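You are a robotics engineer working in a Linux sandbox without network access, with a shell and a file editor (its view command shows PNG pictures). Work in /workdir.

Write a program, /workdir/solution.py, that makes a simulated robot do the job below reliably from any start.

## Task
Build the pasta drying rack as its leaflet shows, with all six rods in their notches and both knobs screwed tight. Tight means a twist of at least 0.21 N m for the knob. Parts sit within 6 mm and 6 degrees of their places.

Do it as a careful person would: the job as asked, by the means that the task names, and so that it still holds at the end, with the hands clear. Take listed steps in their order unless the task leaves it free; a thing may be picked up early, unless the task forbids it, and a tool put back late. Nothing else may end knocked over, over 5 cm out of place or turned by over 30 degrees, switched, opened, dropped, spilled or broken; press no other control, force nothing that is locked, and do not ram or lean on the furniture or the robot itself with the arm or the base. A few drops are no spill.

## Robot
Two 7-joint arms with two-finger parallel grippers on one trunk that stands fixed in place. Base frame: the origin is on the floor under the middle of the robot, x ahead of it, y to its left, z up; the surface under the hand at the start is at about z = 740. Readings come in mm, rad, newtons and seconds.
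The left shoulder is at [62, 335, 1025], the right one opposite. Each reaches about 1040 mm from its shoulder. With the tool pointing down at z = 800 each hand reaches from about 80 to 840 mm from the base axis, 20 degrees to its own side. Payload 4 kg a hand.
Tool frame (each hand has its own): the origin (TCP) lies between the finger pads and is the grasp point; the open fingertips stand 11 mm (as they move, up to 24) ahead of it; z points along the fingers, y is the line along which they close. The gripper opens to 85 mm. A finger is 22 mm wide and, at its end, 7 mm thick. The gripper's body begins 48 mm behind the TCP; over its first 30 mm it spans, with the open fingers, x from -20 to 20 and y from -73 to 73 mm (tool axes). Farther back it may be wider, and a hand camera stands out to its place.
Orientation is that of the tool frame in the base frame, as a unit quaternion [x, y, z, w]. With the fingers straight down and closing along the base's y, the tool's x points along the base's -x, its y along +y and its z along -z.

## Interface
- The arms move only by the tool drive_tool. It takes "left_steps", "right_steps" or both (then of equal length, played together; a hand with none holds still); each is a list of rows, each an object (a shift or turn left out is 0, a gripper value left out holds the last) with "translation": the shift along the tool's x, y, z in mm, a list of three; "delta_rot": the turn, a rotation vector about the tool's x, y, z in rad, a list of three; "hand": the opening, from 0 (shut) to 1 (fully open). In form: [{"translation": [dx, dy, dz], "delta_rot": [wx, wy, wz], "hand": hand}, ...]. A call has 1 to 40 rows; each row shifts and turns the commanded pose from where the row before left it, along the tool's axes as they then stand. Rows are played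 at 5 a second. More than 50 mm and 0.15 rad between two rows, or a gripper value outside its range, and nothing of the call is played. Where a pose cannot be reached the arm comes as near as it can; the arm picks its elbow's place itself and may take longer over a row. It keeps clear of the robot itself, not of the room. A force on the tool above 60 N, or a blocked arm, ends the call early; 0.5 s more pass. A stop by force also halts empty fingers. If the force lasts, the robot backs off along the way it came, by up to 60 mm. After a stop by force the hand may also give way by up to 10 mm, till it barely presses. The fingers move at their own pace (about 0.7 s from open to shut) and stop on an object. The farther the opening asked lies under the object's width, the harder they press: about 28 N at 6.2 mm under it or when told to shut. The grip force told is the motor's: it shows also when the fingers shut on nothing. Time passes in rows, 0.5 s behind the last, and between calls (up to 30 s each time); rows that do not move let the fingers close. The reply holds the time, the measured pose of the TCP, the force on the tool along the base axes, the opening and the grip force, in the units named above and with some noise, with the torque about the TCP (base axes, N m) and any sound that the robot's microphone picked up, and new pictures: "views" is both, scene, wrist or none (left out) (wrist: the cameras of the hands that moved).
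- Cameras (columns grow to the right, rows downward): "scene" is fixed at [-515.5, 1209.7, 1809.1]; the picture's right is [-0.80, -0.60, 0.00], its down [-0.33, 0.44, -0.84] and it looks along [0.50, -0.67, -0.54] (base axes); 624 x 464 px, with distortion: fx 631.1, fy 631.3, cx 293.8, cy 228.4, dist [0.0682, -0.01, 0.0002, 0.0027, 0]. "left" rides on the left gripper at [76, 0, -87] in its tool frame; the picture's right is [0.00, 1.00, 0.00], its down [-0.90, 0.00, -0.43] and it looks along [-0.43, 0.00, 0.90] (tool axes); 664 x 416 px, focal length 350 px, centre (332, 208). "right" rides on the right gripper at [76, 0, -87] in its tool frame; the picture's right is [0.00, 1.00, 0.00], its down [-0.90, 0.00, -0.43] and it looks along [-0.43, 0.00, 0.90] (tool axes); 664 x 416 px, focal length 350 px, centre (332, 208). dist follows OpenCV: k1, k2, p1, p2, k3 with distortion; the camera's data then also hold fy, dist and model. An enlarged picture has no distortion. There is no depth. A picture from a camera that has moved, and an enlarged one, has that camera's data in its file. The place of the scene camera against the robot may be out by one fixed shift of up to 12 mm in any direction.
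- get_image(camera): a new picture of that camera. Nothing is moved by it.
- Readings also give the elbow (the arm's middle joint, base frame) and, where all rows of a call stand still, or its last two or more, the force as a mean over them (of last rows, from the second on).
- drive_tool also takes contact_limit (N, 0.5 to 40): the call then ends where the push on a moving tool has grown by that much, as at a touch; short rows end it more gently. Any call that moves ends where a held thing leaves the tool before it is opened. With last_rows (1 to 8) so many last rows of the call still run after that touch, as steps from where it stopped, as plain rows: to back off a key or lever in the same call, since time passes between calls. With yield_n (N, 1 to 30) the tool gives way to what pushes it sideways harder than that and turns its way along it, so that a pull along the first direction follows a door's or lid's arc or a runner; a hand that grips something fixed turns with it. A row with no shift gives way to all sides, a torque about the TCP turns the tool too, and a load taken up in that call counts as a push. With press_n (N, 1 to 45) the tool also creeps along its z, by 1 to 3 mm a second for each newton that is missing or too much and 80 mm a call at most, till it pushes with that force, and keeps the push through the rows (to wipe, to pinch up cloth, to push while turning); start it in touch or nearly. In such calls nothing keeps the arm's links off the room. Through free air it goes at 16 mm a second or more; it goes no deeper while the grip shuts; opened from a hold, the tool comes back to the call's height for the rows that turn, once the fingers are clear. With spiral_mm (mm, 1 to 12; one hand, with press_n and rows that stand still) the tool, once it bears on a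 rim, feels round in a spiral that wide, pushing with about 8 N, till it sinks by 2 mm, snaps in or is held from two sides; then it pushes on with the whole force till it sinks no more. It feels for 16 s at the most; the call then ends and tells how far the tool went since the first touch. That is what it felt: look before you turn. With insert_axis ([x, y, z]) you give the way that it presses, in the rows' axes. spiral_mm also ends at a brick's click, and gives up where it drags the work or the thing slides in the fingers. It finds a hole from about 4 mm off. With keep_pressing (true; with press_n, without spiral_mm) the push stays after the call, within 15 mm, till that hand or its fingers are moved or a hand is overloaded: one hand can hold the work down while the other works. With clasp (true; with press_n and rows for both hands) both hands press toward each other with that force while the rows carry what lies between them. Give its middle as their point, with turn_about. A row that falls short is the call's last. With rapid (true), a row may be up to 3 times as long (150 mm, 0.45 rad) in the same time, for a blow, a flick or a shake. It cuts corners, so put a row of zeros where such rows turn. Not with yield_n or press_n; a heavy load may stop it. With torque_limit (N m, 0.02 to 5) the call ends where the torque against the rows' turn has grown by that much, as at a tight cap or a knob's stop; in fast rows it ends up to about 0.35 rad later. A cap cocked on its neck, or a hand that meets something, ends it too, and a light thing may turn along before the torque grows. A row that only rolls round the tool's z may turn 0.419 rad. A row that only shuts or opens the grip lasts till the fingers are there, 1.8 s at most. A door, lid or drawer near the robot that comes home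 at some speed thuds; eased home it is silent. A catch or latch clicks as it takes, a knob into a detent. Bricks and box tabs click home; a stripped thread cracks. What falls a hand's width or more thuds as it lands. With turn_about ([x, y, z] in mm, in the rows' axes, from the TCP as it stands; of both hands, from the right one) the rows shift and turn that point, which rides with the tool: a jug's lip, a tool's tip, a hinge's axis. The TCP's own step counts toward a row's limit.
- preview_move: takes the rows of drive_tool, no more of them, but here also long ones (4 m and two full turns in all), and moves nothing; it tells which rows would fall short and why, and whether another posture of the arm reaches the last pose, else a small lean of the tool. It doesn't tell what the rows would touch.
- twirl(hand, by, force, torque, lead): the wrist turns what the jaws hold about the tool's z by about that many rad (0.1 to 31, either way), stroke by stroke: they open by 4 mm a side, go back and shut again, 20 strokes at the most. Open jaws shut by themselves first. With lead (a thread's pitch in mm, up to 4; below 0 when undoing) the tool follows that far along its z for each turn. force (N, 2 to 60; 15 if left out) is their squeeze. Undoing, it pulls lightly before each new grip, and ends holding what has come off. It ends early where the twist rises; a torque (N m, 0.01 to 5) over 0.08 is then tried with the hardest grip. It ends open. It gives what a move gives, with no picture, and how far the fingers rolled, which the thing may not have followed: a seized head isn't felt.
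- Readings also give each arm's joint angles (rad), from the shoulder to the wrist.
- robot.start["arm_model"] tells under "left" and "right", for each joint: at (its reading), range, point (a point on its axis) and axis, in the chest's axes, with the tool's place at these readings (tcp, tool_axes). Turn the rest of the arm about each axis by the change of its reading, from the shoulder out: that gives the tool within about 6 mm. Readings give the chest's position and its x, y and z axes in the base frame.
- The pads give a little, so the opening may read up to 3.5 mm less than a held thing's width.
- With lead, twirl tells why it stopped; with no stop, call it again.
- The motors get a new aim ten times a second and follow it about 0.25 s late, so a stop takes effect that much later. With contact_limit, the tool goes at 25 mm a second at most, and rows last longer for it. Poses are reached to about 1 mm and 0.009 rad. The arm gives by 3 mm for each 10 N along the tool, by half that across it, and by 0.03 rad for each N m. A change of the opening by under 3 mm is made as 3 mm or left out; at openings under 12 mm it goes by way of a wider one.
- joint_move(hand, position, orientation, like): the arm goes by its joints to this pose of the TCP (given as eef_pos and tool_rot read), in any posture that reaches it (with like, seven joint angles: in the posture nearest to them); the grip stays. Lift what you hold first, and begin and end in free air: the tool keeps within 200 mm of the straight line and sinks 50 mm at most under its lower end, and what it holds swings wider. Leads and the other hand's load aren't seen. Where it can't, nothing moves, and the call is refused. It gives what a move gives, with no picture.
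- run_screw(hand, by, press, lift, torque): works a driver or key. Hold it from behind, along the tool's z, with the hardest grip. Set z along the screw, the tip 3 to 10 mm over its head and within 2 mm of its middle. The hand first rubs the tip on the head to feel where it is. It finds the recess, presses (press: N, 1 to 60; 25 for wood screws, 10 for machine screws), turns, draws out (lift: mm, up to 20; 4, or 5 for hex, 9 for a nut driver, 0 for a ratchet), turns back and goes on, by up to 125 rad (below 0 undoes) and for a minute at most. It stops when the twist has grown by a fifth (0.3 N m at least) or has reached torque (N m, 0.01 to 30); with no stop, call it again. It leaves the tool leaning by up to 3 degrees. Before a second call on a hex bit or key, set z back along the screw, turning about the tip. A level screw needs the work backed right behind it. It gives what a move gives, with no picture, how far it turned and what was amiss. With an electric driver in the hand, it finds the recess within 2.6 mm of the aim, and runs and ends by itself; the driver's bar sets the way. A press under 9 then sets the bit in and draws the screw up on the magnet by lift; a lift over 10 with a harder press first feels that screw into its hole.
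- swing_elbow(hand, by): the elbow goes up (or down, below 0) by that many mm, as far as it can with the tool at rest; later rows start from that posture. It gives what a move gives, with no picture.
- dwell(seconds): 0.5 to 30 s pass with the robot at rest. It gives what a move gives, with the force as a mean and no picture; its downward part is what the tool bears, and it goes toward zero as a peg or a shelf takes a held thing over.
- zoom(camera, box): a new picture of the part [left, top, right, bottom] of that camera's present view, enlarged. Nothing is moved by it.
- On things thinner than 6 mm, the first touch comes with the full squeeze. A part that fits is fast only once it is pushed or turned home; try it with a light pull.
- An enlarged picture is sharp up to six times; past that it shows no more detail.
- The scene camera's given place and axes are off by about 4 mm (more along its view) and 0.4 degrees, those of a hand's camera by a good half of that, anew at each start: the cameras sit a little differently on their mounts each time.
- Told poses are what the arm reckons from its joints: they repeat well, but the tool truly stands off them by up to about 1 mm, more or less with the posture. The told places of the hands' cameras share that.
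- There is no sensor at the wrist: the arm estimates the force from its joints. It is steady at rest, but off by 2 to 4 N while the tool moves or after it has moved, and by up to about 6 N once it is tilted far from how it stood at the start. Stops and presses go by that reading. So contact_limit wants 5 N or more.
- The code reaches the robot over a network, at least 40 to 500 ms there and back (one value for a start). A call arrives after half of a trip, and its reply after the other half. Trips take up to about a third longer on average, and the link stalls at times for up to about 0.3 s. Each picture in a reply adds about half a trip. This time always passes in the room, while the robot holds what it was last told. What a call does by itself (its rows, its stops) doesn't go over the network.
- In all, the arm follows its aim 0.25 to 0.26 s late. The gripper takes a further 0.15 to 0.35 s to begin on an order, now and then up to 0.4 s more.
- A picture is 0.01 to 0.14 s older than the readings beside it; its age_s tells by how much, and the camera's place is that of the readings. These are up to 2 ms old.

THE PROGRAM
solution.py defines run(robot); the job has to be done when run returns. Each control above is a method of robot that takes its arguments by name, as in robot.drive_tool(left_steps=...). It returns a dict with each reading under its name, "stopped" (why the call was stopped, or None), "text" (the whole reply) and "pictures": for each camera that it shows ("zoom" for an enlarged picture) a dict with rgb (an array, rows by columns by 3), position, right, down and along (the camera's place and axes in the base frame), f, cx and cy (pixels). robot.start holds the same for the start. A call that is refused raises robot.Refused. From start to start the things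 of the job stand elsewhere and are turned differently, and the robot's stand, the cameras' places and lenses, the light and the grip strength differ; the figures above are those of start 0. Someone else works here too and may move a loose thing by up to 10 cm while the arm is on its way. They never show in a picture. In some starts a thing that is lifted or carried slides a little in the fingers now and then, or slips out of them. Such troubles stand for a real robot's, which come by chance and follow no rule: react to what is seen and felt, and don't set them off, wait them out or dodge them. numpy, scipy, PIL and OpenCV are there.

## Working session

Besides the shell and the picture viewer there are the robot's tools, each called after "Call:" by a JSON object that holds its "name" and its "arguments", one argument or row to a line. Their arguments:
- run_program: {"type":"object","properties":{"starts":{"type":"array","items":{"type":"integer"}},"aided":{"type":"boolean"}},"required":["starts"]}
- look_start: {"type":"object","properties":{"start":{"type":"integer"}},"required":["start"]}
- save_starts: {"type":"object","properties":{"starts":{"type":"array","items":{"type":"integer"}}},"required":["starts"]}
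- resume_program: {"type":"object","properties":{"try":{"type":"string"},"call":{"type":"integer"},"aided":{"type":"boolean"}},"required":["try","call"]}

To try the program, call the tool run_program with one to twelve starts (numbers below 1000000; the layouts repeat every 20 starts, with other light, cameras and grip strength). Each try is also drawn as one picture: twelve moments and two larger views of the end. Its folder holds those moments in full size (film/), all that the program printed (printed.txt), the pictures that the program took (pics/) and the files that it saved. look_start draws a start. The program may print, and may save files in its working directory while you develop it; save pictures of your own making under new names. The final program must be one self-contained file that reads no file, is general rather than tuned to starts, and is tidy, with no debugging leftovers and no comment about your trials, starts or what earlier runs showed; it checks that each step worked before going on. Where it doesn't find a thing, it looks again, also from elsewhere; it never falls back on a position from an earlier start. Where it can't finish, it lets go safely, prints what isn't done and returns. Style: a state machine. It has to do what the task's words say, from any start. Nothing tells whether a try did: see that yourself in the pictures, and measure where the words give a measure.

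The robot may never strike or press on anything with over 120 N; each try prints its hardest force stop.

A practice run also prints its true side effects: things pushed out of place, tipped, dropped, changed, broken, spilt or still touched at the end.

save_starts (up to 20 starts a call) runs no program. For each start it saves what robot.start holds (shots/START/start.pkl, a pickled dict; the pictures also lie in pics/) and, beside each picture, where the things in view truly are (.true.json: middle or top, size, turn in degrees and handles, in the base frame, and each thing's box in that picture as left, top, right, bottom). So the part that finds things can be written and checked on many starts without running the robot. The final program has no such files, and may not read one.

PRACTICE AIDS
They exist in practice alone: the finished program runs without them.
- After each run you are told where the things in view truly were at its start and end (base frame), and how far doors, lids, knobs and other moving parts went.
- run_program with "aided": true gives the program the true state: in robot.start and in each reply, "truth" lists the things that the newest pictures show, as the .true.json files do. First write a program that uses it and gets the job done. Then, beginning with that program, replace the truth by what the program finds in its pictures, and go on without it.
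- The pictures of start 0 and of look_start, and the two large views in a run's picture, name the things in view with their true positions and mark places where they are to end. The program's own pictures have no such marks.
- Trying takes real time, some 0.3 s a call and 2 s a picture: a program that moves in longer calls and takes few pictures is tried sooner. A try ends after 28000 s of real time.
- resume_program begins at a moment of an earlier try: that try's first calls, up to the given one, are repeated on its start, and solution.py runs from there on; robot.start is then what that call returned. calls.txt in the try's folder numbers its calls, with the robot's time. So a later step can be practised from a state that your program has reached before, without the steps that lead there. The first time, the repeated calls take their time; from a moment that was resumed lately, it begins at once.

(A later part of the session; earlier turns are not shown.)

```bash
cd /workdir/dev; cat devhooks.py jobhooks.py build.sh resume.sh; cat mock.py; cat sv.py; cat rep.py
```

```text
import pickle as _pk, time as _tm, os as _os, builtins as _bi
_log=open('log.txt','w',buffering=1); _n=[0]; _clock=[0]; VERBOSE=[True]; _fits=open('fits.pkl','wb')
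def log(*a):
    _bi.print('%6.1f'%_clock[0],*a,file=_log)
def print(*a):
    log('##',*a)
    if 'placed' not in str(a[0]): _bi.print(*a)
def show(T):
    return '%s %s'%(np.round(T[:3,3],1).tolist(),np.round(Rotation.from_matrix(T[:3,:3]).as_euler('ZYX',degrees=True),1).tolist())
def sh6(six): return '['+' '.join('%.2f'%x for x in six*[1,1,1,57.3,57.3,57.3])+']'
np.set_printoptions(precision=2,suppress=True,linewidth=200)
import warnings; warnings.filterwarnings('ignore','Gimbal')
_look=Hand.look
def _look2(self,*a,**k):
    v=_look(self,*a,**k); _n[0]+=1; v.n=_n[0]
    _pk.dump(dict(png=cv2.imencode('.png',v.rgb)[1],f=v.focal,c=v.centre,camera=v.camera,tool=v.tool,width=v.width,side=self.side,
                  load=self.load and (self.load.kind.name,self.load.pose)),open('v%03d.pkl'%v.n,'wb'))
    return v
Hand.look=_look2
_fit=Fit.__init__
def _fit2(self,views,shape,guess,deviation,screens=(),*a,**k):
    _fit(self,views,shape,guess,deviation,screens,*a,**k)
    if VERBOSE[0]:
        ns=[getattr(v,'n',0) for v in views]; held=bool(views) and views[0].tool is LEVEL
        log('   fit',shape.name+'*'*held,ns,show(self.pose),'d',sh6(untwist(inv(guess)@self.pose)),'sup %.2f len %d'%(self.support,self.length))
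        _pk.dump((ns,shape.name,guess,deviation,self.pose,[(s.name,p) for s,p in screens],self.support,held),_fits); _fits.flush()
Fit.__init__=_fit2
_cal=calibrate
def calibrate(hand,*a):
    VERBOSE[0]=False; m=hand.mount
    try: p=_cal(hand,*a)
    finally: VERBOSE[0]=True
    log('calibrated',hand.side,len(a[0]),sh6(untwist(inv(m)@hand.mount)),show(p)); return p
_read=Hand.read
def _read2(self,reply):
    self.reply=reply; _clock[0]=reply['clock']
    if reply['stopped']: log('   STOP',self.side,reply['stopped'][:150])
    extra=[l for l in reply['text'].split('\n') if l.strip() and not l.startswith(('left_','right_','clock','chest','left joints','right joints'))]
    if extra and not reply['stopped']: log('   >>',self.side,' | '.join(extra)[:300])
    _read(self,reply)
Hand.read=_read2
_jump=Hand.jump
def _jump2(self,goal,joints):
    t=_clock[0]; _jump(self,goal,joints)
    log('  jump',self.side,show(goal),'dq %.2f'%np.abs(self.joints-joints).max(),'dt %.1f'%(_clock[0]-t))
Hand.jump=_jump2
_drive=Hand.drive
def _drive2(self,goal,pace=30.0,opening=None,**o):
    _drive(self,goal,pace,opening,**o)
    if o: log('  guarded',self.side,'left',(self.tool[:3,3]-goal[:3,3]).round(1),'F',self.force)
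Hand.drive=_drive2
_descend=Hand.descend
def _descend2(self,goal,points,*a,**k):
    t=_clock[0]; _descend(self,goal,points,*a,**k)
    log('  descended',(apply(self.tool,points)-apply(goal,points)).round(2).tolist(),'dt %.1f'%(_clock[0]-t))
Hand.descend=_descend2
_rest=Hand.rest
def _rest2(self):
    T=self.tool; s=self.still; _rest(self)
    if not s and gap(T,self.tool)[0]>0.15: log('  creep',sh6(untwist(inv(T)@self.tool)))
Hand.rest=_rest2


_calls=[0]
class _Spy:
    def __init__(self,robot): self._r=robot; self.truth=list(robot.start.get('truth',[]))
    def __getattr__(self,name):
        f=getattr(self._r,name)
        if name in('start','Refused'): return f
        def g(**k):
            _calls[0]+=1; r=f(**k)
            if r.get('truth'):
                for t in r['truth']:
                    self.truth=[o for o in self.truth if not(o['name']==t['name'] and norm(np.subtract(o['centre'],t['centre']))<8)]+[t]
            return r
        return g
def _state(job):
    for h in getattr(job,'place',job).hands: h.reply=None
    import io
    class Pk(_pk.Pickler):
        def persistent_id(s,o):
            if o is job.robot: return ('robot',)
            if isinstance(o,Kind): return ('kind',KINDS.index(o))
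            if isinstance(o,Grasp): return ('grasp',)+[(i,k.grasps.index(o)) for i,k in enumerate(KINDS) if o in k.grasps][0]
            if isinstance(o,View): return ('none',)
            if isinstance(o,Shape) and o in _SH.values(): return ('shape',[k for k in _SH if _SH[k] is o][0])
            if isinstance(o,type) and o.__name__ in _CL: return ('class',o.__name__)
    b=io.BytesIO(); Pk(b).dump(job); return b.getvalue()
_SH={k:v for k,v in globals().items() if isinstance(v,Shape)}
_CL={c.__name__:c for c in (Shape,Job,Workplace,Finder,Hand,Kinematics,Part,Slot,Tray,Plan,Access)}
def _restore(data,robot):
    import io
    class Up(_pk.Unpickler):
        def persistent_load(s,p):
            return {'robot':lambda:robot,'kind':lambda:KINDS[p[1]],'grasp':lambda:KINDS[p[1]].grasps[p[2]],'none':lambda:None,'shape':lambda:_SH[p[1]],'class':lambda:_CL[p[1]]}[p[0]]()
    return Up(io.BytesIO(data)).load()
def _wrap(name):
    f=getattr(Job,name)
    def g(self):
        p=self.plan
        log('STATE',name,'call',_calls[0],*([p.part.kind.name,p.pick.hand.side,'tilt %d/%d'%tuple(angle((a.pose@a.pose[:0].sum() if 0 else a.pose@a.grasp.tool)[:3,2],-UP) for a in(p.pick,p.put)),show(p.part.pose),'->',show(p.put.pose)] if name=='approach' else []))
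        open('s%04d_%s.pkl'%(_calls[0],name),'wb').write(_state(self))
        return f(self)
    setattr(Job,name,g)
for _s in State:
    if hasattr(Job,_s.name.lower()): _wrap(_s.name.lower())
def _truth_trays(T,W):
    out=[Tray(shift(*t['centre'][:2],750)@turn('z',t['yaw']+90),CRADLES if 'rod' in t['name'] else RIM) for t in T if 'board' in t['name']]
    if not any(t.fence is RIM for t in out):
        p=min([p for p in W.loose if p.kind is POSTS],key=lambda p:p.pose[1,3]).pose
        out.append(Tray(shift(*p[:2,3],750)@turn('z',heading(p[:3,2]))@shift(-27,100),RIM))
    if not any(t.fence is CRADLES for t in out):
        p=max([p for p in W.loose if p.kind is KEEPERS],key=lambda p:p.pose[0,3]).pose
        out.append(Tray(shift(*p[:2,3],750)@turn('z',heading(p[:3,0]*np.sign(p[0,0])))@shift(-133.3,0),CRADLES))
    return out
def _truth_survey(self):
    W=self.place; views=self.overview(); T=W.robot.truth; W.loose=[]
    for t in T:
        c=shift(*t['centre'])@turn('z',t['yaw']); n=t['name']
        if n=='rack base': W.base=shift(*t['centre'][:2],794)@turn('z',t['yaw'])
        elif 'leaflet' in n: W.leaflet=shift(*t['centre'][:2],740)@turn('z',t['yaw'])@shift(0,-96,0)@turn('x',-29)
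        elif n=='post': W.loose.append(Part(POSTS,c@turn('x',90)))
        elif n=='notched arm': W.loose.append(Part(ARMS,c))
        elif n=='rod': W.loose.append(Part(RODS,c@turn('z',90)@turn('x',90)))
        elif n=='keeper strip': W.loose.append(Part(KEEPERS,c))
        elif n=='knob': W.loose.append(Part(KNOBS,c if t['tilt']<60 else c@turn('y',90)@turn('z',22.5),sure=False))
    W.trays=_truth_trays(T,W)
    for h in list(self.uncalibrated): self.calibrate(h)
def _quiet(f):
    def g(*a,**k):
        v=VERBOSE[0]; VERBOSE[0]=False
        try: return f(*a,**k)
        finally: VERBOSE[0]=v
    return g
_bf=_quiet(best_fit)
def best_fit(views,shape,guesses,deviation,screens):
    f=_bf(views,shape,guesses,deviation,screens)
    if VERBOSE[0]:
        ns=[getattr(v,'n',0) for v in views]; g=min(guesses,key=lambda g:sum(gap(g,f.pose)))
        log('   best',shape.name,ns,show(f.pose),'d',sh6(untwist(inv(g)@f.pose)),'sup %.2f len %d'%(f.support,f.length))
        _pk.dump((ns,shape.name,g,deviation,f.pose,[(s.name,p) for s,p in screens],f.support,False),_fits); _fits.flush()
    return f
find_bars=_quiet(find_bars)
_fp=Finder.find_parts
def _fp2(self,views):
    W=self.place; t=_tm.process_time()
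    _pk.dump(dict(views=[(v.n,v.camera) for v in views],truth=W.robot.truth,state=_state(W)),open('survey%d.pkl'%self.surveys,'wb'))
    _fp(self,views)
    log('FOUND %.0fs'%(_tm.process_time()-t),len(W.built),'built;',len(W.trays),'trays; base',show(W.base))
    for p in W.loose:
        e=[norm(p.pose[:3,3]-t['centre']) for t in W.robot.truth if t['name']==p.kind.name]
        log('     ',p.kind.name,show(p.pose),'q %.2f'%getattr(p,'quality',0),'err %.0f'%min(e) if e else '')
    if SURVEY_ONLY: raise SystemExit
Finder.find_parts=_fp2
SURVEY_ONLY=False; RESUME=None; PRE=None
def run(robot):
    spy=_Spy(robot)
    if RESUME:
        import base64
        job=_restore(base64.b64decode(RESUME[2]),spy); _calls[0]=RESUME[0]
        r=spy.dwell(seconds=0.5)
        for h in job.place.hands: h.read(r)
        if PRE: PRE(job)
        log('resumed'); job.run(State[RESUME[1].upper()])
    else:
        try: Job(spy).run()
        except SystemExit: pass
#!/bin/bash
# build.sh [exp file]: dev build with hooks; no argument: dev build of the job; "final": clean build
cd /workdir
if [ "$1" = final ]; then cat dev/p[0-9]_*.py > solution.py
elif [ -n "$1" ]; then cat dev/p[0-4]_*.py dev/devhooks.py $1 > solution.py
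else cat dev/p[0-9]_*.py dev/devhooks.py dev/jobhooks.py > solution.py; fi
python3 -m py_compile solution.py
#!/bin/bash
# resume.sh state.pkl : dev build that resumes from a saved state
cd /workdir; dev/build.sh; b=$(basename $1 .pkl); n=$((10#${b:1:4})); echo "RESUME=($n,'${b:6}','$(base64 -w0 $1)')" >> solution.py; [ -n "$2" ] && cat $2 >> solution.py; python3 -m py_compile solution.py
# offline kinematic dry run: mock.py starts...
import sys,os,pickle,glob,time,numpy as np
sys.path.insert(0,'/workdir/dev'); from lay import things
src=''.join(open(f).read() for f in sorted(glob.glob('/workdir/dev/p[0-9]_*.py'))+['/workdir/dev/devhooks.py','/workdir/dev/jobhooks.py'])
d=f'/tmp/mock{os.getpid()}'; os.makedirs(d,exist_ok=True); os.chdir(d); open('s.py','w').write(src)
exec(compile(src,d+'/s.py','exec'))
class Fit:
    def __init__(s,views,shape,guess,dev,screens=()): s.pose=guess; s.support=1; s.length=500; s.information=np.eye(6); s.shape=shape
    def merit(s): return 1
calibrate=lambda h,v,s,p,d:p
Finder.survey=_truth_survey
refit=lambda v,p,s:Fit(v,p.kind.shape,p.pose,0)
def _insp(s,p):
    log('inspect',len(s.close_views(p.corners,220))); p.sure=True; return True
Finder.inspect=_insp
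_JOB=[None]; _ji=Job.__init__
def _ji2(s,r): _ji(s,r); _JOB[0]=s
Job.__init__=_ji2
class Mock:
    class Refused(Exception): pass
    def __init__(s,n):
        s.start=pickle.load(open(f'/workdir/shots/{n}/start.pkl','rb')); s.start['truth']=things(n); s.t=0; s.calls=0; s.pics=0
        chest=frame(np.array(s.start['chest axes']).T,s.start['chest position'])
        s.k={h:Kinematics(s.start['arm_model'][h],chest) for h in('left','right')}
        s.q={h:np.array(s.start[h+'_joint angles']) for h in s.k}; s.T={h:s.k[h].forward(s.q[h])[2] for h in s.k}; s.w={h:85 for h in s.k}
    def reply(s,**k):
        s.calls+=1; s.t+=0.3; r=dict(stopped=None,text='',clock=s.t,pictures={}); r.update(k)
        for h in s.k: r.update({h+'_tool_rot':Rotation.from_matrix(s.T[h][:3,:3]).as_quat(),h+'_eef_pos':s.T[h][:3,3],h+'_joint angles':s.q[h],h+'_grip_width':s.w[h],h+'_finger_force':0,h+'_contact_force':[0,0,0],h+'_torque':[0,0,0]})
        return r
    def dwell(s,seconds): s.t+=seconds; return s.reply()
    def joint_move(s,hand,position,orientation,like):
        s.t+=np.abs(s.q[hand]-like).max()/0.33+0.5; s.q[hand]=np.array(like); s.T[hand]=frame(Rotation.from_quat(orientation).as_matrix(),position); return s.reply()
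    def drive_tool(s,left_steps=None,right_steps=None,**o):
        h='left' if left_steps else 'right'; rows=left_steps or right_steps; s.t+=0.5+0.2*len(rows)
        for r in rows:
            assert norm(r.get('translation',[0,0,0]))<=50
            s.T[h]=s.T[h]@twist(np.r_[r.get('translation',[0,0,0]),r.get('delta_rot',[0,0,0])])
            if 'hand' in r: s.w[h]=r['hand']*85 or _JOB[0].plan.pick.grasp.width
            q,_,c=s.k[h].solve(s.T[h]); ch=np.where(np.isfinite(c),np.abs(q-s.q[h]).max(1),np.inf)
            if 'translation' not in r: pass
            elif ch.min()>0.6: _bi.print('  !! drive out of reach',h,show(s.T[h]),sys._getframe(5).f_code.co_name,sys._getframe(6).f_code.co_name)
            else: s.q[h]=q[np.argmin(ch)]
        return s.reply()
    def twirl(s,hand,by,**k): s.t+=30; s.w[hand]=45; return s.reply(stopped='torque')
    def get_image(s,camera): s.pics+=1; return s.reply(pictures=s.start['pictures'])
    def zoom(s,camera,box): s.pics+=1; return s.reply(pictures={'zoom':s.start['pictures'][camera]})
_pk.dump=lambda *a:None; _state=lambda j:b''
if os.environ.get('PATCH'): exec(open('/workdir/'+os.environ['PATCH']).read())
for n in map(int,sys.argv[1:]):
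    m=Mock(n); t=time.time(); run(m); _bi.print(n,'sim %.0f s, calls %d, pics %d, real %.0f s, built %d'%(m.t,m.calls,m.pics,time.time()-t,len(_JOB[0].place.built)),d,flush=True)
import glob,time,os
os.makedirs('/tmp/sv%d'%os.getpid(),exist_ok=True); os.chdir('/tmp/sv%d'%os.getpid())
for f in sorted(glob.glob('/workdir/dev/p[1-7]_*.py'))+['/workdir/dev/'+x for x in('devhooks.py','jobhooks.py','dbg.py')]: exec(open(f).read())
os.chdir('/workdir'); print=_bi.print
sys.path.insert(0,'dev'); from mont import mont
def R(key): return sorted(glob.glob('runs/'+key))[-1]
def survey_data(r,k=1):
    D=pickle.load(open(f'{r}/survey{k}.pkl','rb')); V=[]
    for n,c in D['views']: v=loadview(r,n); v.camera=c; V.append(v)
    return D,V
def tpose(t):
    c=shift(*t['centre'])@turn('z',t['yaw']); n=t['name']
    return {'post':(POST,c@turn('x',90)),'notched arm':(ARM,c),'rod':(ROD,c@turn('z',90)@turn('x',90)),'keeper strip':(KEEPER,c),'knob':(KNOB,c),'rack base':(BASE,c@shift(z=27)),'rod board':(BOARD,c@turn('z',90)@shift(z=-3)),'post board':(BOARD,c@turn('z',90)@shift(z=-3))}.get(n)
def rep(f,*pairs):
    f='/workdir/dev/'+f; s=open(f).read()
    for a,b in pairs:
        assert s.count(a)==1,(f,a,s.count(a)); s=s.replace(a,b)
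    open(f,'w').write(s)
def between(f,a,b,new):
    f='/workdir/dev/'+f; s=open(f).read(); i=s.index(a); j=s.index(b,i) if b else len(s)
    open(f,'w').write(s[:i]+new+s[j:])
```

```bash
cd /workdir; ls runs | tail -30; grep -n "STATE\|##" runs/018_start41/log.txt | cut -c1-200 | head -90
```

```text
015_start24
016_start22
016_start25
016_start26
016_start27
016_start28
016_start29
016_start30
016_start31
016_start32
016_start33
016_start34
016_start36
017_start40
017_start41
017_start42
017_start43
017_start44
017_start45
017_start46
017_start47
018_start40
018_start41
018_start42
018_start43
018_start44
018_start45
018_start46
018_start47
019_start46
1:   0.0 STATE survey call 0
65: 138.5 STATE choose call 58
66: 138.5 STATE approach call 58 post left tilt 39/50 [445.9, 417.1, 765.5] [90.0, -0.1, 89.9] -> [421.7, 7.6, 869.3] [92.1, 0.0, -0.1]
73: 180.9 STATE pick call 66
79: 193.9 STATE align call 77
89: 212.2 STATE insert call 87
94: 229.6 STATE check call 104
99: 233.1 ## post placed: [1.2 0.5] 0.95
100: 233.1 STATE choose call 109
101: 233.1 STATE approach call 109 post left tilt 39/50 [446.2, 354.3, 764.3] [90.1, 0.2, 89.8] -> [411.8, 236.6, 870.0] [-87.6, 0.0, -0.1]
106: 246.7 STATE pick call 116
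112: 259.4 STATE align call 127
121: 274.3 STATE insert call 137
126: 292.1 STATE check call 154
131: 295.6 ## post placed: [2.2 0.3] 0.91
132: 295.6 STATE choose call 159
133: 295.6 STATE approach call 159 notched arm left tilt 0/0 [449.1, 549.0, 762.9] [-90.1, 0.0, 0.1] -> [424.0, 7.0, 948.8] [92.6, 0.0, 0.1]
139: 304.7 STATE pick call 166
144: 318.4 STATE align call 177
154: 332.5 STATE insert call 187
158: 345.4 STATE check call 199
162: 348.8 ## notched arm placed: [0.4 0.5] 0.9
163: 348.8 STATE choose call 204
164: 348.8 STATE approach call 204 notched arm left tilt 0/0 [449.6, 485.3, 761.7] [-90.1, -0.1, 0.1] -> [411.9, 236.9, 949.2] [-87.4, -0.0, -0.1]
170: 360.2 STATE pick call 211
177: 373.9 STATE align call 222
185: 385.5 STATE insert call 231
189: 396.1 STATE check call 240
194: 399.6 ## notched arm placed: [0.7 0.9] 0.88
195: 399.6 STATE choose call 245
196: 399.6 STATE approach call 245 rod left tilt 0/0 [338.8, -189.0, 766.2] [-175.3, 0.0, 90.7] -> [448.4, 123.8, 953.0] [-177.4, -0.1, 90.0]
206: 411.5 STATE pick call 253
212: 423.8 STATE align call 264
218: 431.4 ## ALIGN: a notched arm of the rack is not where it was
219: 431.4 STATE recover call 269
221: 433.7 STATE lay_down call 271
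229: 453.6 STATE choose call 280
230: 453.6 STATE survey call 280
279: 506.8 STATE choose call 308
280: 506.8 STATE approach call 308 rod left tilt 0/0 [301.7, -192.3, 765.7] [-175.4, 0.0, 90.7] -> [445.5, 124.1, 954.6] [-177.5, 0.0, 90.2]
291: 536.2 STATE pick call 318
297: 551.4 STATE align call 333
303: 559.3 ## ALIGN: a notched arm of the rack is not where it was
304: 559.3 STATE recover call 338
306: 561.6 STATE lay_down call 340
313: 581.2 STATE choose call 349
314: 581.2 STATE survey call 349
360: 633.4 STATE choose call 377
361: 633.4 STATE approach call 377 rod left tilt 1/0 [265.9, -195.4, 766.7] [-175.7, 0.0, 89.0] -> [444.5, 123.5, 955.1] [-177.6, 0.3, 90.0]
371: 679.6 STATE pick call 387
376: 695.2 STATE align call 402
382: 702.9 ## ALIGN: the rod can't be made out in the hand
383: 702.9 STATE recover call 407
385: 705.5 STATE lay_down call 409
394: 723.3 STATE choose call 418
395: 723.3 STATE survey call 418
441: 774.1 STATE choose call 445
442: 774.1 STATE approach call 445 rod left tilt 0/0 [366.1, -158.2, 766.7] [179.0, 0.0, 90.6] -> [445.5, 124.0, 955.8] [-177.6, 0.2, 90.1]
453: 820.1 STATE pick call 454
459: 835.5 STATE align call 469
465: 842.7 ## ALIGN: a notched arm of the rack is not where it was
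466: 842.7 STATE recover call 474
468: 845.0 STATE lay_down call 476
475: 863.7 STATE choose call 485
476: 863.7 STATE survey call 485
523: 915.6 STATE choose call 511
524: 915.6 STATE approach call 511 rod left tilt 0/0 [440.1, -160.8, 766.2] [178.8, 0.0, 89.9] -> [445.7, 123.3, 954.9] [-177.7, 0.1, 90.1]
535: 962.1 STATE pick call 521
540: 980.8 STATE align call 540
546: 987.0 ## ALIGN: a notched arm of the rack is not where it was
547: 987.0 STATE recover call 545
549: 989.3 STATE lay_down call 547
557:1007.9 STATE choose call 556
558:1007.9 STATE survey call 556
606:1056.5 STATE choose call 582
607:1056.5 STATE approach call 582 rod left tilt 0/0 [403.0, -159.7, 766.3] [179.2, 0.0, 90.3] -> [445.6, 124.1, 955.6] [-177.6, 0.2, 90.3]
616:1081.0 STATE pick call 590
622:1093.3 STATE align call 601
628:1100.3 ## ALIGN: a notched arm of the rack is not where it was
629:1100.3 STATE recover call 606
631:1102.7 STATE lay_down call 608
638:1121.3 STATE choose call 617
639:1121.3 STATE survey call 617
688:1174.5 STATE choose call 645
689:1174.5 STATE approach call 645 rod left tilt 0/0 [440.4, -161.5, 766.9] [178.8, 0.0, 90.2] -> [445.3, 123.6, 954.6] [-177.6, 0.2, 90.1]
699:1203.5 STATE pick call 654
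705:1215.7 STATE align call 665
711:1222.1 ## ALIGN: a notched arm of the rack is not where it was
712:1222.1 STATE finish call 670
718:1239.0 ## Not done: rod (6), keeper strip (2), knob (2)
```

```bash
cd /workdir; sed -n 66,230p runs/018_start41/log.txt | cut -c1-220
```

```text
 138.5 STATE approach call 58 post left tilt 39/50 [445.9, 417.1, 765.5] [90.0, -0.1, 89.9] -> [421.7, 7.6, 869.3] [92.1, 0.0, -0.1]
 173.7   jump right [491.3, -328.6, 1424.6] [91.0, 1.4, 126.1] dq 0.04 dt 3.7
 177.4   jump left [419.2, 417.0, 849.8] [-179.9, -39.9, 179.9] dq 0.02 dt 3.7
 178.5   creep [-0.01 -0.20 -0.14 0.00 0.00 0.00]
 180.9    best post [16, 17] [446.3, 416.8, 764.5] [90.0, 0.1, 89.9] d [-0.31 -1.00 0.35 -0.06 0.04 -0.21] sup 0.96 len 493
 180.9    fit post [16, 17] [446.2, 354.3, 764.3] [90.1, 0.2, 89.8] d [-0.74 -1.42 0.46 -0.14 0.06 -0.21] sup 0.93 len 639
 180.9    fit arm [16, 17] [449.4, 484.8, 762.7] [-90.0, -0.8, 0.1] d [0.33 0.49 0.09 -0.12 -1.41 0.02] sup 0.89 len 854
 180.9 STATE pick call 66
 185.8   descended [[-0.11, 0.07, -0.22]] dt 2.8
 187.6   guarded left left [ 0.3 -0.4  0.1] F [ 0.9 -0.2  0.8]
 188.8   creep [0.11 0.10 -0.30 0.04 -0.15 -0.11]
 193.9   creep [-0.29 0.10 0.67 0.00 0.00 0.00]
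 193.9    fit post* [18] [-30.0, -0.3, -6.4] [89.9, 0.2, -128.9] d [-0.28 0.79 0.98 0.66 0.03 0.03] sup 0.92 len 151
 193.9 STATE align call 77
 195.3   jump left [425.6, 417.1, 901.8] [179.8, -39.4, -179.5] dq 0.02 dt 1.4
 200.8   jump left [455.6, 355.0, 923.8] [10.2, -9.3, -125.6] dq 0.01 dt 5.5
 207.3   jump left [407.9, 7.4, 902.9] [-178.0, 51.2, -179.9] dq 0.03 dt 6.5
 209.2   creep [-0.05 -0.50 0.07 -0.10 -0.00 0.05]
 209.2    fit post* [19] [-29.8, -0.2, -4.8] [89.9, 0.2, -128.1] d [0.09 -1.23 -1.16 0.80 0.01 -0.01] sup 0.94 len 151
 209.2    fit base [19] [416.9, 121.7, 793.2] [92.4, 0.0, -0.1] d [-0.80 0.64 -0.07 0.04 -0.02 0.24] sup 0.88 len 456
 211.2   creep [0.15 -0.20 -0.02 0.10 0.00 -0.05]
 211.2    fit post* [20] [-29.8, -0.6, -4.9] [90.0, 0.4, -127.9] d [-0.40 0.09 0.04 0.20 -0.22 0.04] sup 0.93 len 181
 211.2    fit base [19, 20] [417.0, 121.9, 793.5] [92.4, -0.0, -0.0] d [0.17 -0.09 0.34 0.05 -0.01 0.06] sup 0.80 len 803
 212.2 STATE insert call 87
 220.8   descended [[0.49, -0.08, -0.67]] dt 8.6
 224.8   guarded left left [-1.5 -0.5  2.8] F [-0.6 -2.5  6.9]
 225.8    fit post* [21] [-26.9, -0.7, -3.1] [90.2, 0.5, -125.6] d [-0.17 0.40 -3.39 2.21 -0.16 0.01] sup 0.42 len 194
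 225.8    fit post* [21] [-24.1, -0.6, 0.8] [90.0, 0.3, -124.3] d [-0.02 -1.01 -7.99 3.60 0.02 0.00] sup 0.52 len 199
 229.6 STATE check call 104
 230.7   creep [-0.09 0.19 0.44 -0.10 -0.00 0.05]
 233.1   creep [0.50 -0.19 0.01 -0.15 -0.00 -0.05]
 233.1    best post [22, 23] [421.2, 6.7, 870.5] [91.9, 0.1, -0.0] d [0.33 -0.97 -0.00 0.55 0.28 -0.48] sup 0.95 len 465
 233.1    fit base [22, 23] [416.6, 121.7, 793.9] [92.4, -0.0, 0.1] d [-0.11 0.41 0.44 0.08 -0.02 0.03] sup 0.91 len 1338
 233.1 ## post placed: [1.2 0.5] 0.95
 233.1 STATE choose call 109
 233.1 STATE approach call 109 post left tilt 39/50 [446.2, 354.3, 764.3] [90.1, 0.2, 89.8] -> [411.8, 236.6, 870.0] [-87.6, 0.0, -0.1]
 238.4   jump left [379.0, 363.3, 907.7] [13.0, -8.6, -117.0] dq 0.01 dt 5.3
 243.2   jump left [419.5, 354.3, 848.5] [179.9, -39.8, -179.7] dq 0.02 dt 4.8
 246.7   creep [-0.04 -0.50 0.36 -0.11 -0.00 -0.04]
 246.7    best post [24, 25] [447.2, 354.8, 765.7] [90.0, 0.5, 90.1] d [0.50 1.37 0.98 0.26 -0.11 -0.26] sup 0.92 len 493
 246.7 STATE pick call 116
 251.4   descended [[-0.25, 0.01, -0.09]] dt 2.7
 253.2   guarded left left [-0.3  0.8  0.3] F [1.4 0.8 0.7]
 254.3   creep [0.10 -0.10 -0.43 -0.00 -0.15 0.00]
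 259.4   creep [-0.05 0.30 0.22 0.00 0.00 0.00]
 259.4    fit post* [26] [-30.2, -0.4, -5.9] [90.2, 0.0, -129.4] d [-0.36 0.29 0.17 0.49 -0.03 0.04] sup 0.94 len 151
 259.4 STATE align call 127
 263.8   jump left [432.3, 282.9, 912.4] [91.6, 3.3, -138.3] dq 0.02 dt 4.4
 267.9   jump left [443.3, 235.4, 1020.2] [1.7, 33.5, 178.6] dq 0.03 dt 4.1
 269.4   jump left [426.3, 237.0, 903.9] [2.8, 50.7, -179.7] dq 0.02 dt 1.5
 271.3    fit post* [27] [-29.7, -0.3, -6.9] [90.2, 0.0, -130.1] d [0.04 1.09 0.21 -0.74 0.02 0.01] sup 0.88 len 150
 271.3    fit base [27] [419.0, 122.3, 793.9] [92.2, -0.0, 0.1] d [0.49 -2.43 -0.02 0.02 -0.02 -0.22] sup 0.94 len 435
 273.3   creep [-0.15 -0.00 -0.13 0.15 0.00 0.06]
 273.3    fit post* [28] [-29.6, -0.3, -6.9] [90.2, 0.0, -130.2] d [-0.04 0.07 -0.05 -0.01 0.02 0.01] sup 0.80 len 150
 273.3    fit base [27, 28] [419.1, 122.3, 794.1] [92.3, -0.1, 0.1] d [-0.02 -0.09 0.14 -0.01 -0.01 0.03] sup 0.93 len 830
 274.3 STATE insert call 137
 283.1   descended [[0.18, 0.53, -0.36]] dt 8.8
 287.0   guarded left left [0.3 0.1 3.4] F [2.3 0.6 7.8]
 288.1    fit post* [29] [-26.5, -0.4, -5.6] [90.1, -0.1, -127.8] d [-0.01 0.98 -3.20 2.36 0.10 0.00] sup 0.36 len 159
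 288.1    fit post* [29] [-22.7, -0.3, -0.4] [90.1, -0.0, -127.5] d [0.01 -0.54 -9.43 2.67 0.07 0.00] sup 0.47 len 174
 292.1 STATE check call 154
 293.1   creep [-0.12 -0.01 0.29 0.00 0.00 0.00]
 295.6   creep [-0.54 -0.20 -0.60 -0.05 0.00 -0.10]
 295.6    best post [30, 31] [413.0, 237.2, 871.5] [-87.8, 0.1, 0.2] d [-0.05 -1.93 -0.00 0.18 0.04 0.03] sup 0.91 len 436
 295.6    fit base [30, 31] [418.5, 121.9, 793.7] [92.6, 0.0, 0.1] d [-0.44 0.63 -0.33 0.02 0.07 0.33] sup 0.81 len 1043
 295.6 ## post placed: [2.2 0.3] 0.91
 295.6 STATE choose call 159
 295.6 STATE approach call 159 notched arm left tilt 0/0 [449.1, 549.0, 762.9] [-90.1, 0.0, 0.1] -> [424.0, 7.0, 948.8] [92.6, 0.0, 0.1]
 301.2   jump left [449.0, 549.0, 848.1] [-0.1, -0.1, -180.0] dq 0.01 dt 4.1
 302.3   creep [0.00 0.20 0.10 -0.00 -0.00 0.11]
 304.7   creep [0.20 -0.10 -0.10 -0.11 0.00 -0.00]
 304.7    best arm [32, 33] [449.6, 549.4, 761.8] [-90.0, -1.1, -0.2] d [-0.33 0.50 -1.08 -0.33 -1.07 0.11] sup 0.91 len 1383
 304.7    fit arm [32, 33] [449.6, 485.3, 761.7] [-90.1, -0.1, 0.1] d [-0.52 0.20 -0.93 0.07 0.72 -0.04] sup 0.89 len 1364
 304.7 STATE pick call 166
 310.4   descended [[0.49, -0.07, -0.15]] dt 2.7
 312.2   guarded left left [-0.   0.5  0.5] F [ 1.1 -1.5  0.2]
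 318.4   creep [-0.20 0.19 0.71 0.00 0.00 0.00]
 318.4    fit arm* [34] [0.3, -0.1, 15.4] [90.1, -0.3, -179.9] d [-0.10 0.22 0.48 -0.03 0.20 0.06] sup 0.93 len 331
 318.4 STATE align call 177
 322.1   jump left [544.0, 277.0, 959.4] [-88.7, -0.3, 179.4] dq 0.01 dt 3.7
 325.5   jump left [421.7, 5.0, 1087.3] [-177.3, 0.0, 179.7] dq 0.03 dt 3.4
 326.8   jump left [423.5, 6.9, 1027.2] [-177.4, 0.0, 179.7] dq 0.04 dt 1.3
 328.8   creep [-0.02 0.40 0.00 0.00 -0.11 -0.00]
 328.8    fit arm* [35] [-0.2, -0.1, 15.5] [89.9, -0.5, -179.9] d [-0.01 -0.46 -0.03 -0.08 0.20 0.16] sup 0.91 len 330
 328.8    fit post [35] [421.8, 6.4, 870.7] [92.2, 0.0, 0.1] d [-0.27 1.28 -0.07 0.00 -0.04 0.08] sup 0.71 len 236
 331.3   creep [-0.02 0.51 -0.59 0.23 0.01 0.00]
 331.3    fit arm* [36] [-0.1, -0.2, 15.4] [89.9, -0.6, -179.9] d [-0.08 0.04 0.03 -0.00 0.16 -0.00] sup 0.91 len 330
 331.3    fit post [35, 36] [421.5, 6.6, 871.5] [92.4, 0.1, 0.1] d [0.19 0.34 0.85 -0.00 0.09 0.26] sup 0.68 len 470
 332.5 STATE insert call 187
 338.0   descended [[-0.04, 0.06, 0.19], [-0.05, 0.17, 0.13]] dt 5.5
 341.4   guarded left left [-0.  -0.3  1.8] F [ 0.7 -0.5  2.7]
 342.4    fit arm* [37] [-0.1, -0.4, 15.4] [90.1, -0.7, -179.9] d [-0.17 0.00 0.00 0.02 0.07 -0.17] sup 0.86 len 331
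 345.4 STATE check call 199
 346.4   creep [-0.10 -0.00 -0.20 -0.11 -0.00 -0.00]
 348.8    best arm [38, 39] [421.5, 6.6, 950.1] [92.7, -0.4, 0.0] d [-0.10 -0.12 -0.12 -0.48 -0.26 0.41] sup 0.90 len 1346
 348.8    fit post [38, 39] [421.5, 6.9, 871.2] [92.1, 0.1, -0.0] d [0.25 -0.04 -0.27 -0.09 -0.01 -0.32] sup 0.83 len 293
 348.8 ## notched arm placed: [0.4 0.5] 0.9
 348.8 STATE choose call 204
 348.8 STATE approach call 204 notched arm left tilt 0/0 [449.6, 485.3, 761.7] [-90.1, -0.1, 0.1] -> [411.9, 236.9, 949.2] [-87.4, -0.0, -0.1]
 353.0   jump left [501.8, 274.1, 943.3] [-89.2, 0.0, 179.7] dq 0.01 dt 4.2
 356.8   jump left [449.5, 485.3, 847.0] [-0.1, -0.1, 179.9] dq 0.03 dt 3.8
 357.8   creep [0.30 0.30 -0.20 0.11 -0.00 0.11]
 360.2   creep [0.10 -0.30 0.40 -0.23 0.00 0.00]
 360.2    best arm [40, 41] [449.6, 485.4, 761.5] [-90.0, -1.2, -0.1] d [-0.10 0.07 -0.20 -0.26 -1.12 0.04] sup 0.91 len 1397
 360.2 STATE pick call 211
 366.2   descended [[0.47, -0.13, -1.0]] dt 2.8
 367.9   guarded left left [-0.4 -0.1  0.2] F [ 1.3 -1.1  1. ]
 369.0   creep [0.20 -0.09 -0.40 0.00 0.00 0.00]
 371.3   creep [0.20 -0.10 -0.00 -0.00 0.11 0.00]
 373.9   creep [-0.10 0.19 0.41 0.00 0.00 0.00]
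 373.9    fit arm* [42] [0.6, -0.2, 15.4] [90.0, -0.3, -179.8] d [-0.17 0.35 0.67 0.09 0.10 -0.02] sup 0.94 len 331
 373.9 STATE align call 222
 377.8   jump left [386.0, 234.3, 1162.7] [2.6, 0.3, 179.7] dq 0.02 dt 3.9
 379.6   jump left [409.2, 236.8, 1028.0] [2.6, 0.3, 179.7] dq 0.07 dt 1.8
 381.7   creep [0.01 -0.20 0.20 -0.12 0.11 0.00]
 381.7    fit arm* [43] [0.2, -0.3, 15.7] [90.2, -0.3, 179.8] d [-0.10 -0.33 -0.34 -0.44 0.06 -0.14] sup 0.86 len 331
 381.7    fit post [43] [413.2, 237.1, 871.4] [-87.7, 0.0, 0.1] d [-0.01 3.22 -0.18 -0.08 0.01 -0.20] sup 0.65 len 228
 384.2    fit arm* [44] [0.3, -0.2, 15.6] [90.1, -0.4, 179.8] d [0.03 0.05 0.10 0.07 0.05 0.03] sup 0.88 len 331
 384.2    fit post [43, 44] [413.0, 237.2, 870.8] [-87.7, 0.0, 0.1] d [-0.18 -0.21 -0.64 -0.01 -0.02 -0.00] sup 0.70 len 461
 385.5 STATE insert call 231
 387.9   descended [[-0.04, -0.08, -0.44], [-0.05, 0.05, -0.39]] dt 2.4
 391.3   guarded left left [ 0.5 -0.1  2.3] F [ 0.4 -2.6  4.5]
 392.3    fit arm* [45] [0.1, -0.2, 15.8] [90.0, -0.4, 179.8] d [0.04 -0.15 -0.17 -0.04 0.04 0.14] sup 0.82 len 331
 396.1 STATE check call 240
 397.1   creep [-0.10 -0.01 0.40 0.12 -0.11 -0.00]
 399.6   creep [0.02 -0.40 0.10 -0.23 0.11 -0.00]
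 399.6    best arm [46, 47] [413.3, 237.4, 949.3] [-87.4, -0.9, -0.3] d [-0.54 -0.03 -0.76 -0.36 -0.96 0.24] sup 0.88 len 1353
 399.6    fit post [46, 47] [413.2, 237.3, 870.4] [-87.8, -0.1, 0.1] d [-0.07 0.15 -0.40 -0.06 -0.06 -0.14] sup 0.85 len 286
 399.6 ## notched arm placed: [0.7 0.9] 0.88
 399.6 STATE choose call 245
 399.6 STATE approach call 245 rod left tilt 0/0 [338.8, -189.0, 766.2] [-175.3, 0.0, 90.7] -> [448.4, 123.8, 953.0] [-177.4, -0.1, 90.0]
 406.5   jump left [351.7, -252.2, 1043.5] [-86.3, -16.5, -173.3] dq 0.02 dt 4.5
 408.1   jump left [342.2, -230.7, 850.2] [-85.3, -0.7, 180.0] dq 0.03 dt 1.6
 409.1   creep [-0.09 -0.01 -0.80 0.00 0.00 0.00]
 411.5   creep [0.18 0.22 0.40 -0.08 -0.08 0.16]
 411.5    best rod [48, 49] [338.5, -191.3, 767.2] [-175.4, -0.1, 89.6] d [0.45 0.95 -2.24 -1.03 -0.11 0.13] sup 0.91 len 714
 411.5    fit rod [48, 49] [265.2, -197.1, 766.1] [-175.6, -0.0, 89.7] d [-0.30 0.85 -2.01 0.42 0.24 0.03] sup 0.85 len 687
 411.5    fit rod [48, 49] [375.1, -188.3, 767.0] [-175.4, -0.1, 89.9] d [0.94 0.54 -1.84 -0.44 -0.01 0.07] sup 0.93 len 589
 411.5    fit rod [48, 49] [302.0, -194.1, 765.8] [-175.6, 0.0, 89.9] d [-0.19 0.42 -2.07 0.42 0.22 0.00] sup 0.85 len 484
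 411.5    fit rod [48, 49] [411.9, -185.3, 766.7] [-175.4, -0.0, 89.8] d [0.94 0.02 -2.02 -0.39 0.04 0.04] sup 0.90 len 708
 411.5 STATE pick call 253
 416.0   descended [[-0.69, 0.05, 0.48]] dt 2.7
 417.8   guarded left left [ 0.   0.4 -0.3] F [ 1.5 -1.1  1.3]
 418.9   creep [0.18 0.21 -0.50 0.00 0.00 0.00]
 423.8   creep [-0.11 0.09 0.50 -0.08 -0.08 0.00]
 423.8    fit rod* [50] [-42.0, -0.2, 13.7] [90.0, 0.1, -90.9] d [-0.17 -0.37 0.14 -0.66 0.04 -0.00] sup 0.94 len 159
 423.8 STATE align call 264
 426.6   jump left [583.9, -3.7, 1279.1] [-92.7, -19.6, -150.5] dq 0.05 dt 2.8
 428.9   jump left [449.0, 82.0, 1038.1] [-87.2, -1.0, 180.0] dq 0.04 dt 2.3
 431.4   creep [0.39 0.02 0.41 -0.08 -0.08 -0.00]
 431.4    fit rod* [51] [-42.0, -0.3, 13.8] [90.1, 0.1, -90.9] d [-0.11 -0.07 0.02 0.07 -0.05 -0.00] sup 0.95 len 162
 431.4    fit arm [51] [424.8, 7.3, 948.7] [92.7, -0.4, 0.0] d [0.00 0.00 0.00 0.00 0.00 0.00] sup 0.00 len 0
 431.4 ## ALIGN: a notched arm of the rack is not where it was
 431.4 STATE recover call 269
 433.7   creep [0.31 -0.52 0.63 0.00 0.00 0.00]
 433.7 STATE lay_down call 271
 436.9   jump left [335.0, -222.7, 1237.1] [-89.6, -32.1, -165.5] dq 0.03 dt 3.2
 439.2   jump left [341.6, -233.0, 851.4] [-85.4, -0.5, -179.9] dq 0.02 dt 2.3
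 440.2   creep [0.39 0.03 0.31 -0.06 -0.41 -0.00]
 440.2    fit rod* [52] [-42.2, -0.3, 13.8] [90.1, 0.1, -90.3] d [-0.03 0.03 0.18 0.59 -0.04 -0.00] sup 0.92 len 161
 449.6    STOP left stopped in row 38 (left hand): the force on the tool changed by as much as was asked; the commanded pose now lies on the row's line, as far along as t
 449.6   guarded left left [-0.   0.4  3.7] F [ 0.5 -0.1  1.6]
 450.7   creep [0.31 -0.08 -0.00 0.00 0.00 0.00]
 453.6 STATE choose call 280
 453.6 STATE survey call 280
```

```bash
cd /workdir; ls runs | head -40; grep -n "STATE\|##" runs/011_*/log.txt | cut -c1-170 | sed -n 25,75p; cat dev/dbg.py dev/ov.py
```

```text
002_start8
003_start1
004_start1
005_start7
006_start7
007_start4
007_start7
008_start7
009_start15
010_start15
011_start15
012_start15
013_start15
014_start15
015_start20
015_start21
015_start23
015_start24
016_start22
016_start25
016_start26
016_start27
016_start28
016_start29
016_start30
016_start31
016_start32
016_start33
016_start34
016_start36
017_start40
017_start41
017_start42
017_start43
017_start44
017_start45
017_start46
017_start47
018_start40
018_start41
134: 406.9 ## notched arm placed: 0.6 mm and 0.6 degrees off its seat
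135: 406.9 STATE choose call 281
136: 406.9 STATE pick call 281 rod left tilt 0/0 [448.0, -160.0, 764.0] [4.0, 0.0, 90.0] -> [386.2, 144.2, 953.2] [73.5, -0.0, 90.1]
143: 433.8 STATE align call 301
152: 444.7 STATE insert call 310
155: 462.8 STATE check call 326
159: 466.4 ## rod placed: 1.2 mm and 0.1 degrees off its seat
160: 466.4 STATE choose call 331
161: 466.4 STATE pick call 331 rod left tilt 0/0 [411.0, -162.0, 764.0] [4.0, 0.0, 90.0] -> [401.6, 198.1, 954.2] [73.5, -0.0, 90.1]
167: 488.9 STATE align call 350
176: 499.4 STATE insert call 359
179: 517.2 STATE check call 375
183: 521.0 ## rod placed: 0.7 mm and 0.3 degrees off its seat
184: 521.0 STATE choose call 380
185: 521.0 STATE pick call 380 rod left tilt 0/0 [263.0, -171.0, 764.0] [4.0, 0.0, 90.0] -> [411.0, 231.1, 954.1] [73.5, -0.0, 90.1]
191: 540.6 STATE align call 397
200: 551.9 STATE insert call 406
203: 569.7 STATE check call 422
207: 573.5 ## rod placed: 1.4 mm and 0.2 degrees off its seat
208: 573.5 STATE choose call 427
209: 573.5 STATE pick call 427 rod left tilt 0/0 [300.0, -169.0, 764.0] [4.0, 0.0, 90.0] -> [375.5, 112.1, 954.3] [73.5, -0.0, 90.1]
216: 594.7 STATE align call 445
225: 605.0 STATE insert call 454
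228: 622.8 STATE check call 470
232: 626.4 ## rod placed: 2.4 mm and 0.8 degrees off its seat
233: 626.4 STATE choose call 475
234: 626.4 STATE pick call 475 rod left tilt 0/0 [374.0, -164.0, 764.0] [4.0, 0.0, 90.0] -> [421.3, 264.1, 954.3] [73.5, -0.0, 90.1]
240: 648.5 STATE align call 494
249: 659.7 STATE insert call 503
252: 677.4 STATE check call 519
256: 681.1 ## rod placed: 0.7 mm and 0.3 degrees off its seat
257: 681.1 STATE choose call 524
258: 681.1 STATE pick call 524 rod left tilt 0/0 [337.0, -166.0, 764.0] [4.0, 0.0, 90.0] -> [365.6, 79.6, 953.8] [73.5, -0.0, 90.1]
265: 702.1 STATE align call 542
274: 713.0 STATE insert call 551
277: 728.8 STATE check call 565
281: 732.5 ## rod placed: 2.9 mm and 0.5 degrees off its seat
282: 732.5 STATE choose call 570
283: 732.5 STATE pick call 570 keeper strip left tilt 0/0 [537.0, -154.0, 763.0] [-176.0, 0.0, 0.0] -> [503.4, 139.1, 964.6] [-16.5, 0.1, 0.0]
288: 748.8 ## PICK: the fingers met something on their way to the keeper strip
import pickle,sys,glob,json
def overlay(view,items,out=None,scale=1,screens=(),gamma=0.75):
    im=cv2.resize(view.rgb[:,:,::-1],None,fx=scale,fy=scale,interpolation=cv2.INTER_CUBIC)
    im=(255*(im/255.)**gamma).astype(np.uint8)
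    for k,(shape,pose) in enumerate(items):
        l,_,_=edge_points(shape,apply(inv(pose),view.camera[:3,3]),max(1.0,5*np.median(view.project(pose[None,:3,3])[1])/view.focal/scale))
        P=apply(pose,l); P=P[view.sees(P,list(items)+list(screens))]
        for u in view.project(P)[0]*scale-0.5:
            cv2.circle(im,(int(u[0]*16),int(u[1]*16)),8,[(0,255,0),(255,255,0),(255,0,255),(0,255,255)][k%4],-1,cv2.LINE_AA,4)
    if out: cv2.imwrite(out,im)
    return im
def told_camera(p):
    u,_,vt=np.linalg.svd(np.c_[p['right'],p['down'],p['along']]); return frame(u@vt,p['position'])
def show(T):
    return '%s %s'%(np.round(T[:3,3],2).tolist(),np.round(Rotation.from_matrix(T[:3,:3]).as_euler('ZYX',degrees=True),2).tolist())
np.set_printoptions(precision=2,suppress=True,linewidth=200)
def loadview(run,n):
    d=pickle.load(open(f'{run}/v{n:03d}.pkl','rb'))
    v=View(dict(rgb=cv2.imdecode(d['png'],1),f=d['f'],cx=d['c'][0],cy=d['c'][1]),d['camera'],d['tool'],d['width']); v.n=n
    return v
def loadfits(run):
    out=[]
    with open(run+'/fits.pkl','rb') as f:
        while True:
            try: out.append(pickle.load(f))
            except EOFError: return out
SH={s.name:s for s in list(globals().values()) if isinstance(s,Shape)}
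def ortho(view,z,origin,size,res=1.0):
    """picture of plane z; origin pose (x up, y left), size (nx, ny) mm centred"""
    xs=(size[0]/2-(np.arange(int(size[0]/res))+.5)*res); ys=(size[1]/2-(np.arange(int(size[1]/res))+.5)*res)
    P=apply(origin,np.stack(np.broadcast_arrays(xs[:,None],ys[None],0),-1).reshape(-1,3)); P[:,2]=z
    px=view.project(P)[0].reshape(len(xs),len(ys),2)
    im=cv2.remap(view.rgb[:,:,::-1].copy(),(px-0.5).astype(np.float32),None,cv2.INTER_CUBIC)
    return (255*(im/255.)**0.7).astype(np.uint8)
# usage: ov.py run cols scale n1 n2 ...  -> dev/m1.png with the fits drawn
import glob
for f in sorted(glob.glob('dev/p[1-6]_*.py'))+['dev/dbg.py']: exec(open(f).read())
sys.path.insert(0,'dev'); from mont import mont
run=sys.argv[1]; run=run if '/' in run else glob.glob('runs/'+run+'*')[0]
F=loadfits(run); ims=[]; ns=[int(a) for a in sys.argv[4:]]
for n in ns:
    v=loadview(run,n); items=[(SH[f[1]],v.tool@f[4] if f[7] else f[4]) for f in F if n in f[0] and f[1] in SH][-4:]
    ims.append(overlay(v,items,scale=float(sys.argv[3])))
mont(ims,'dev/m1.png',int(sys.argv[2]),1,ns)
```

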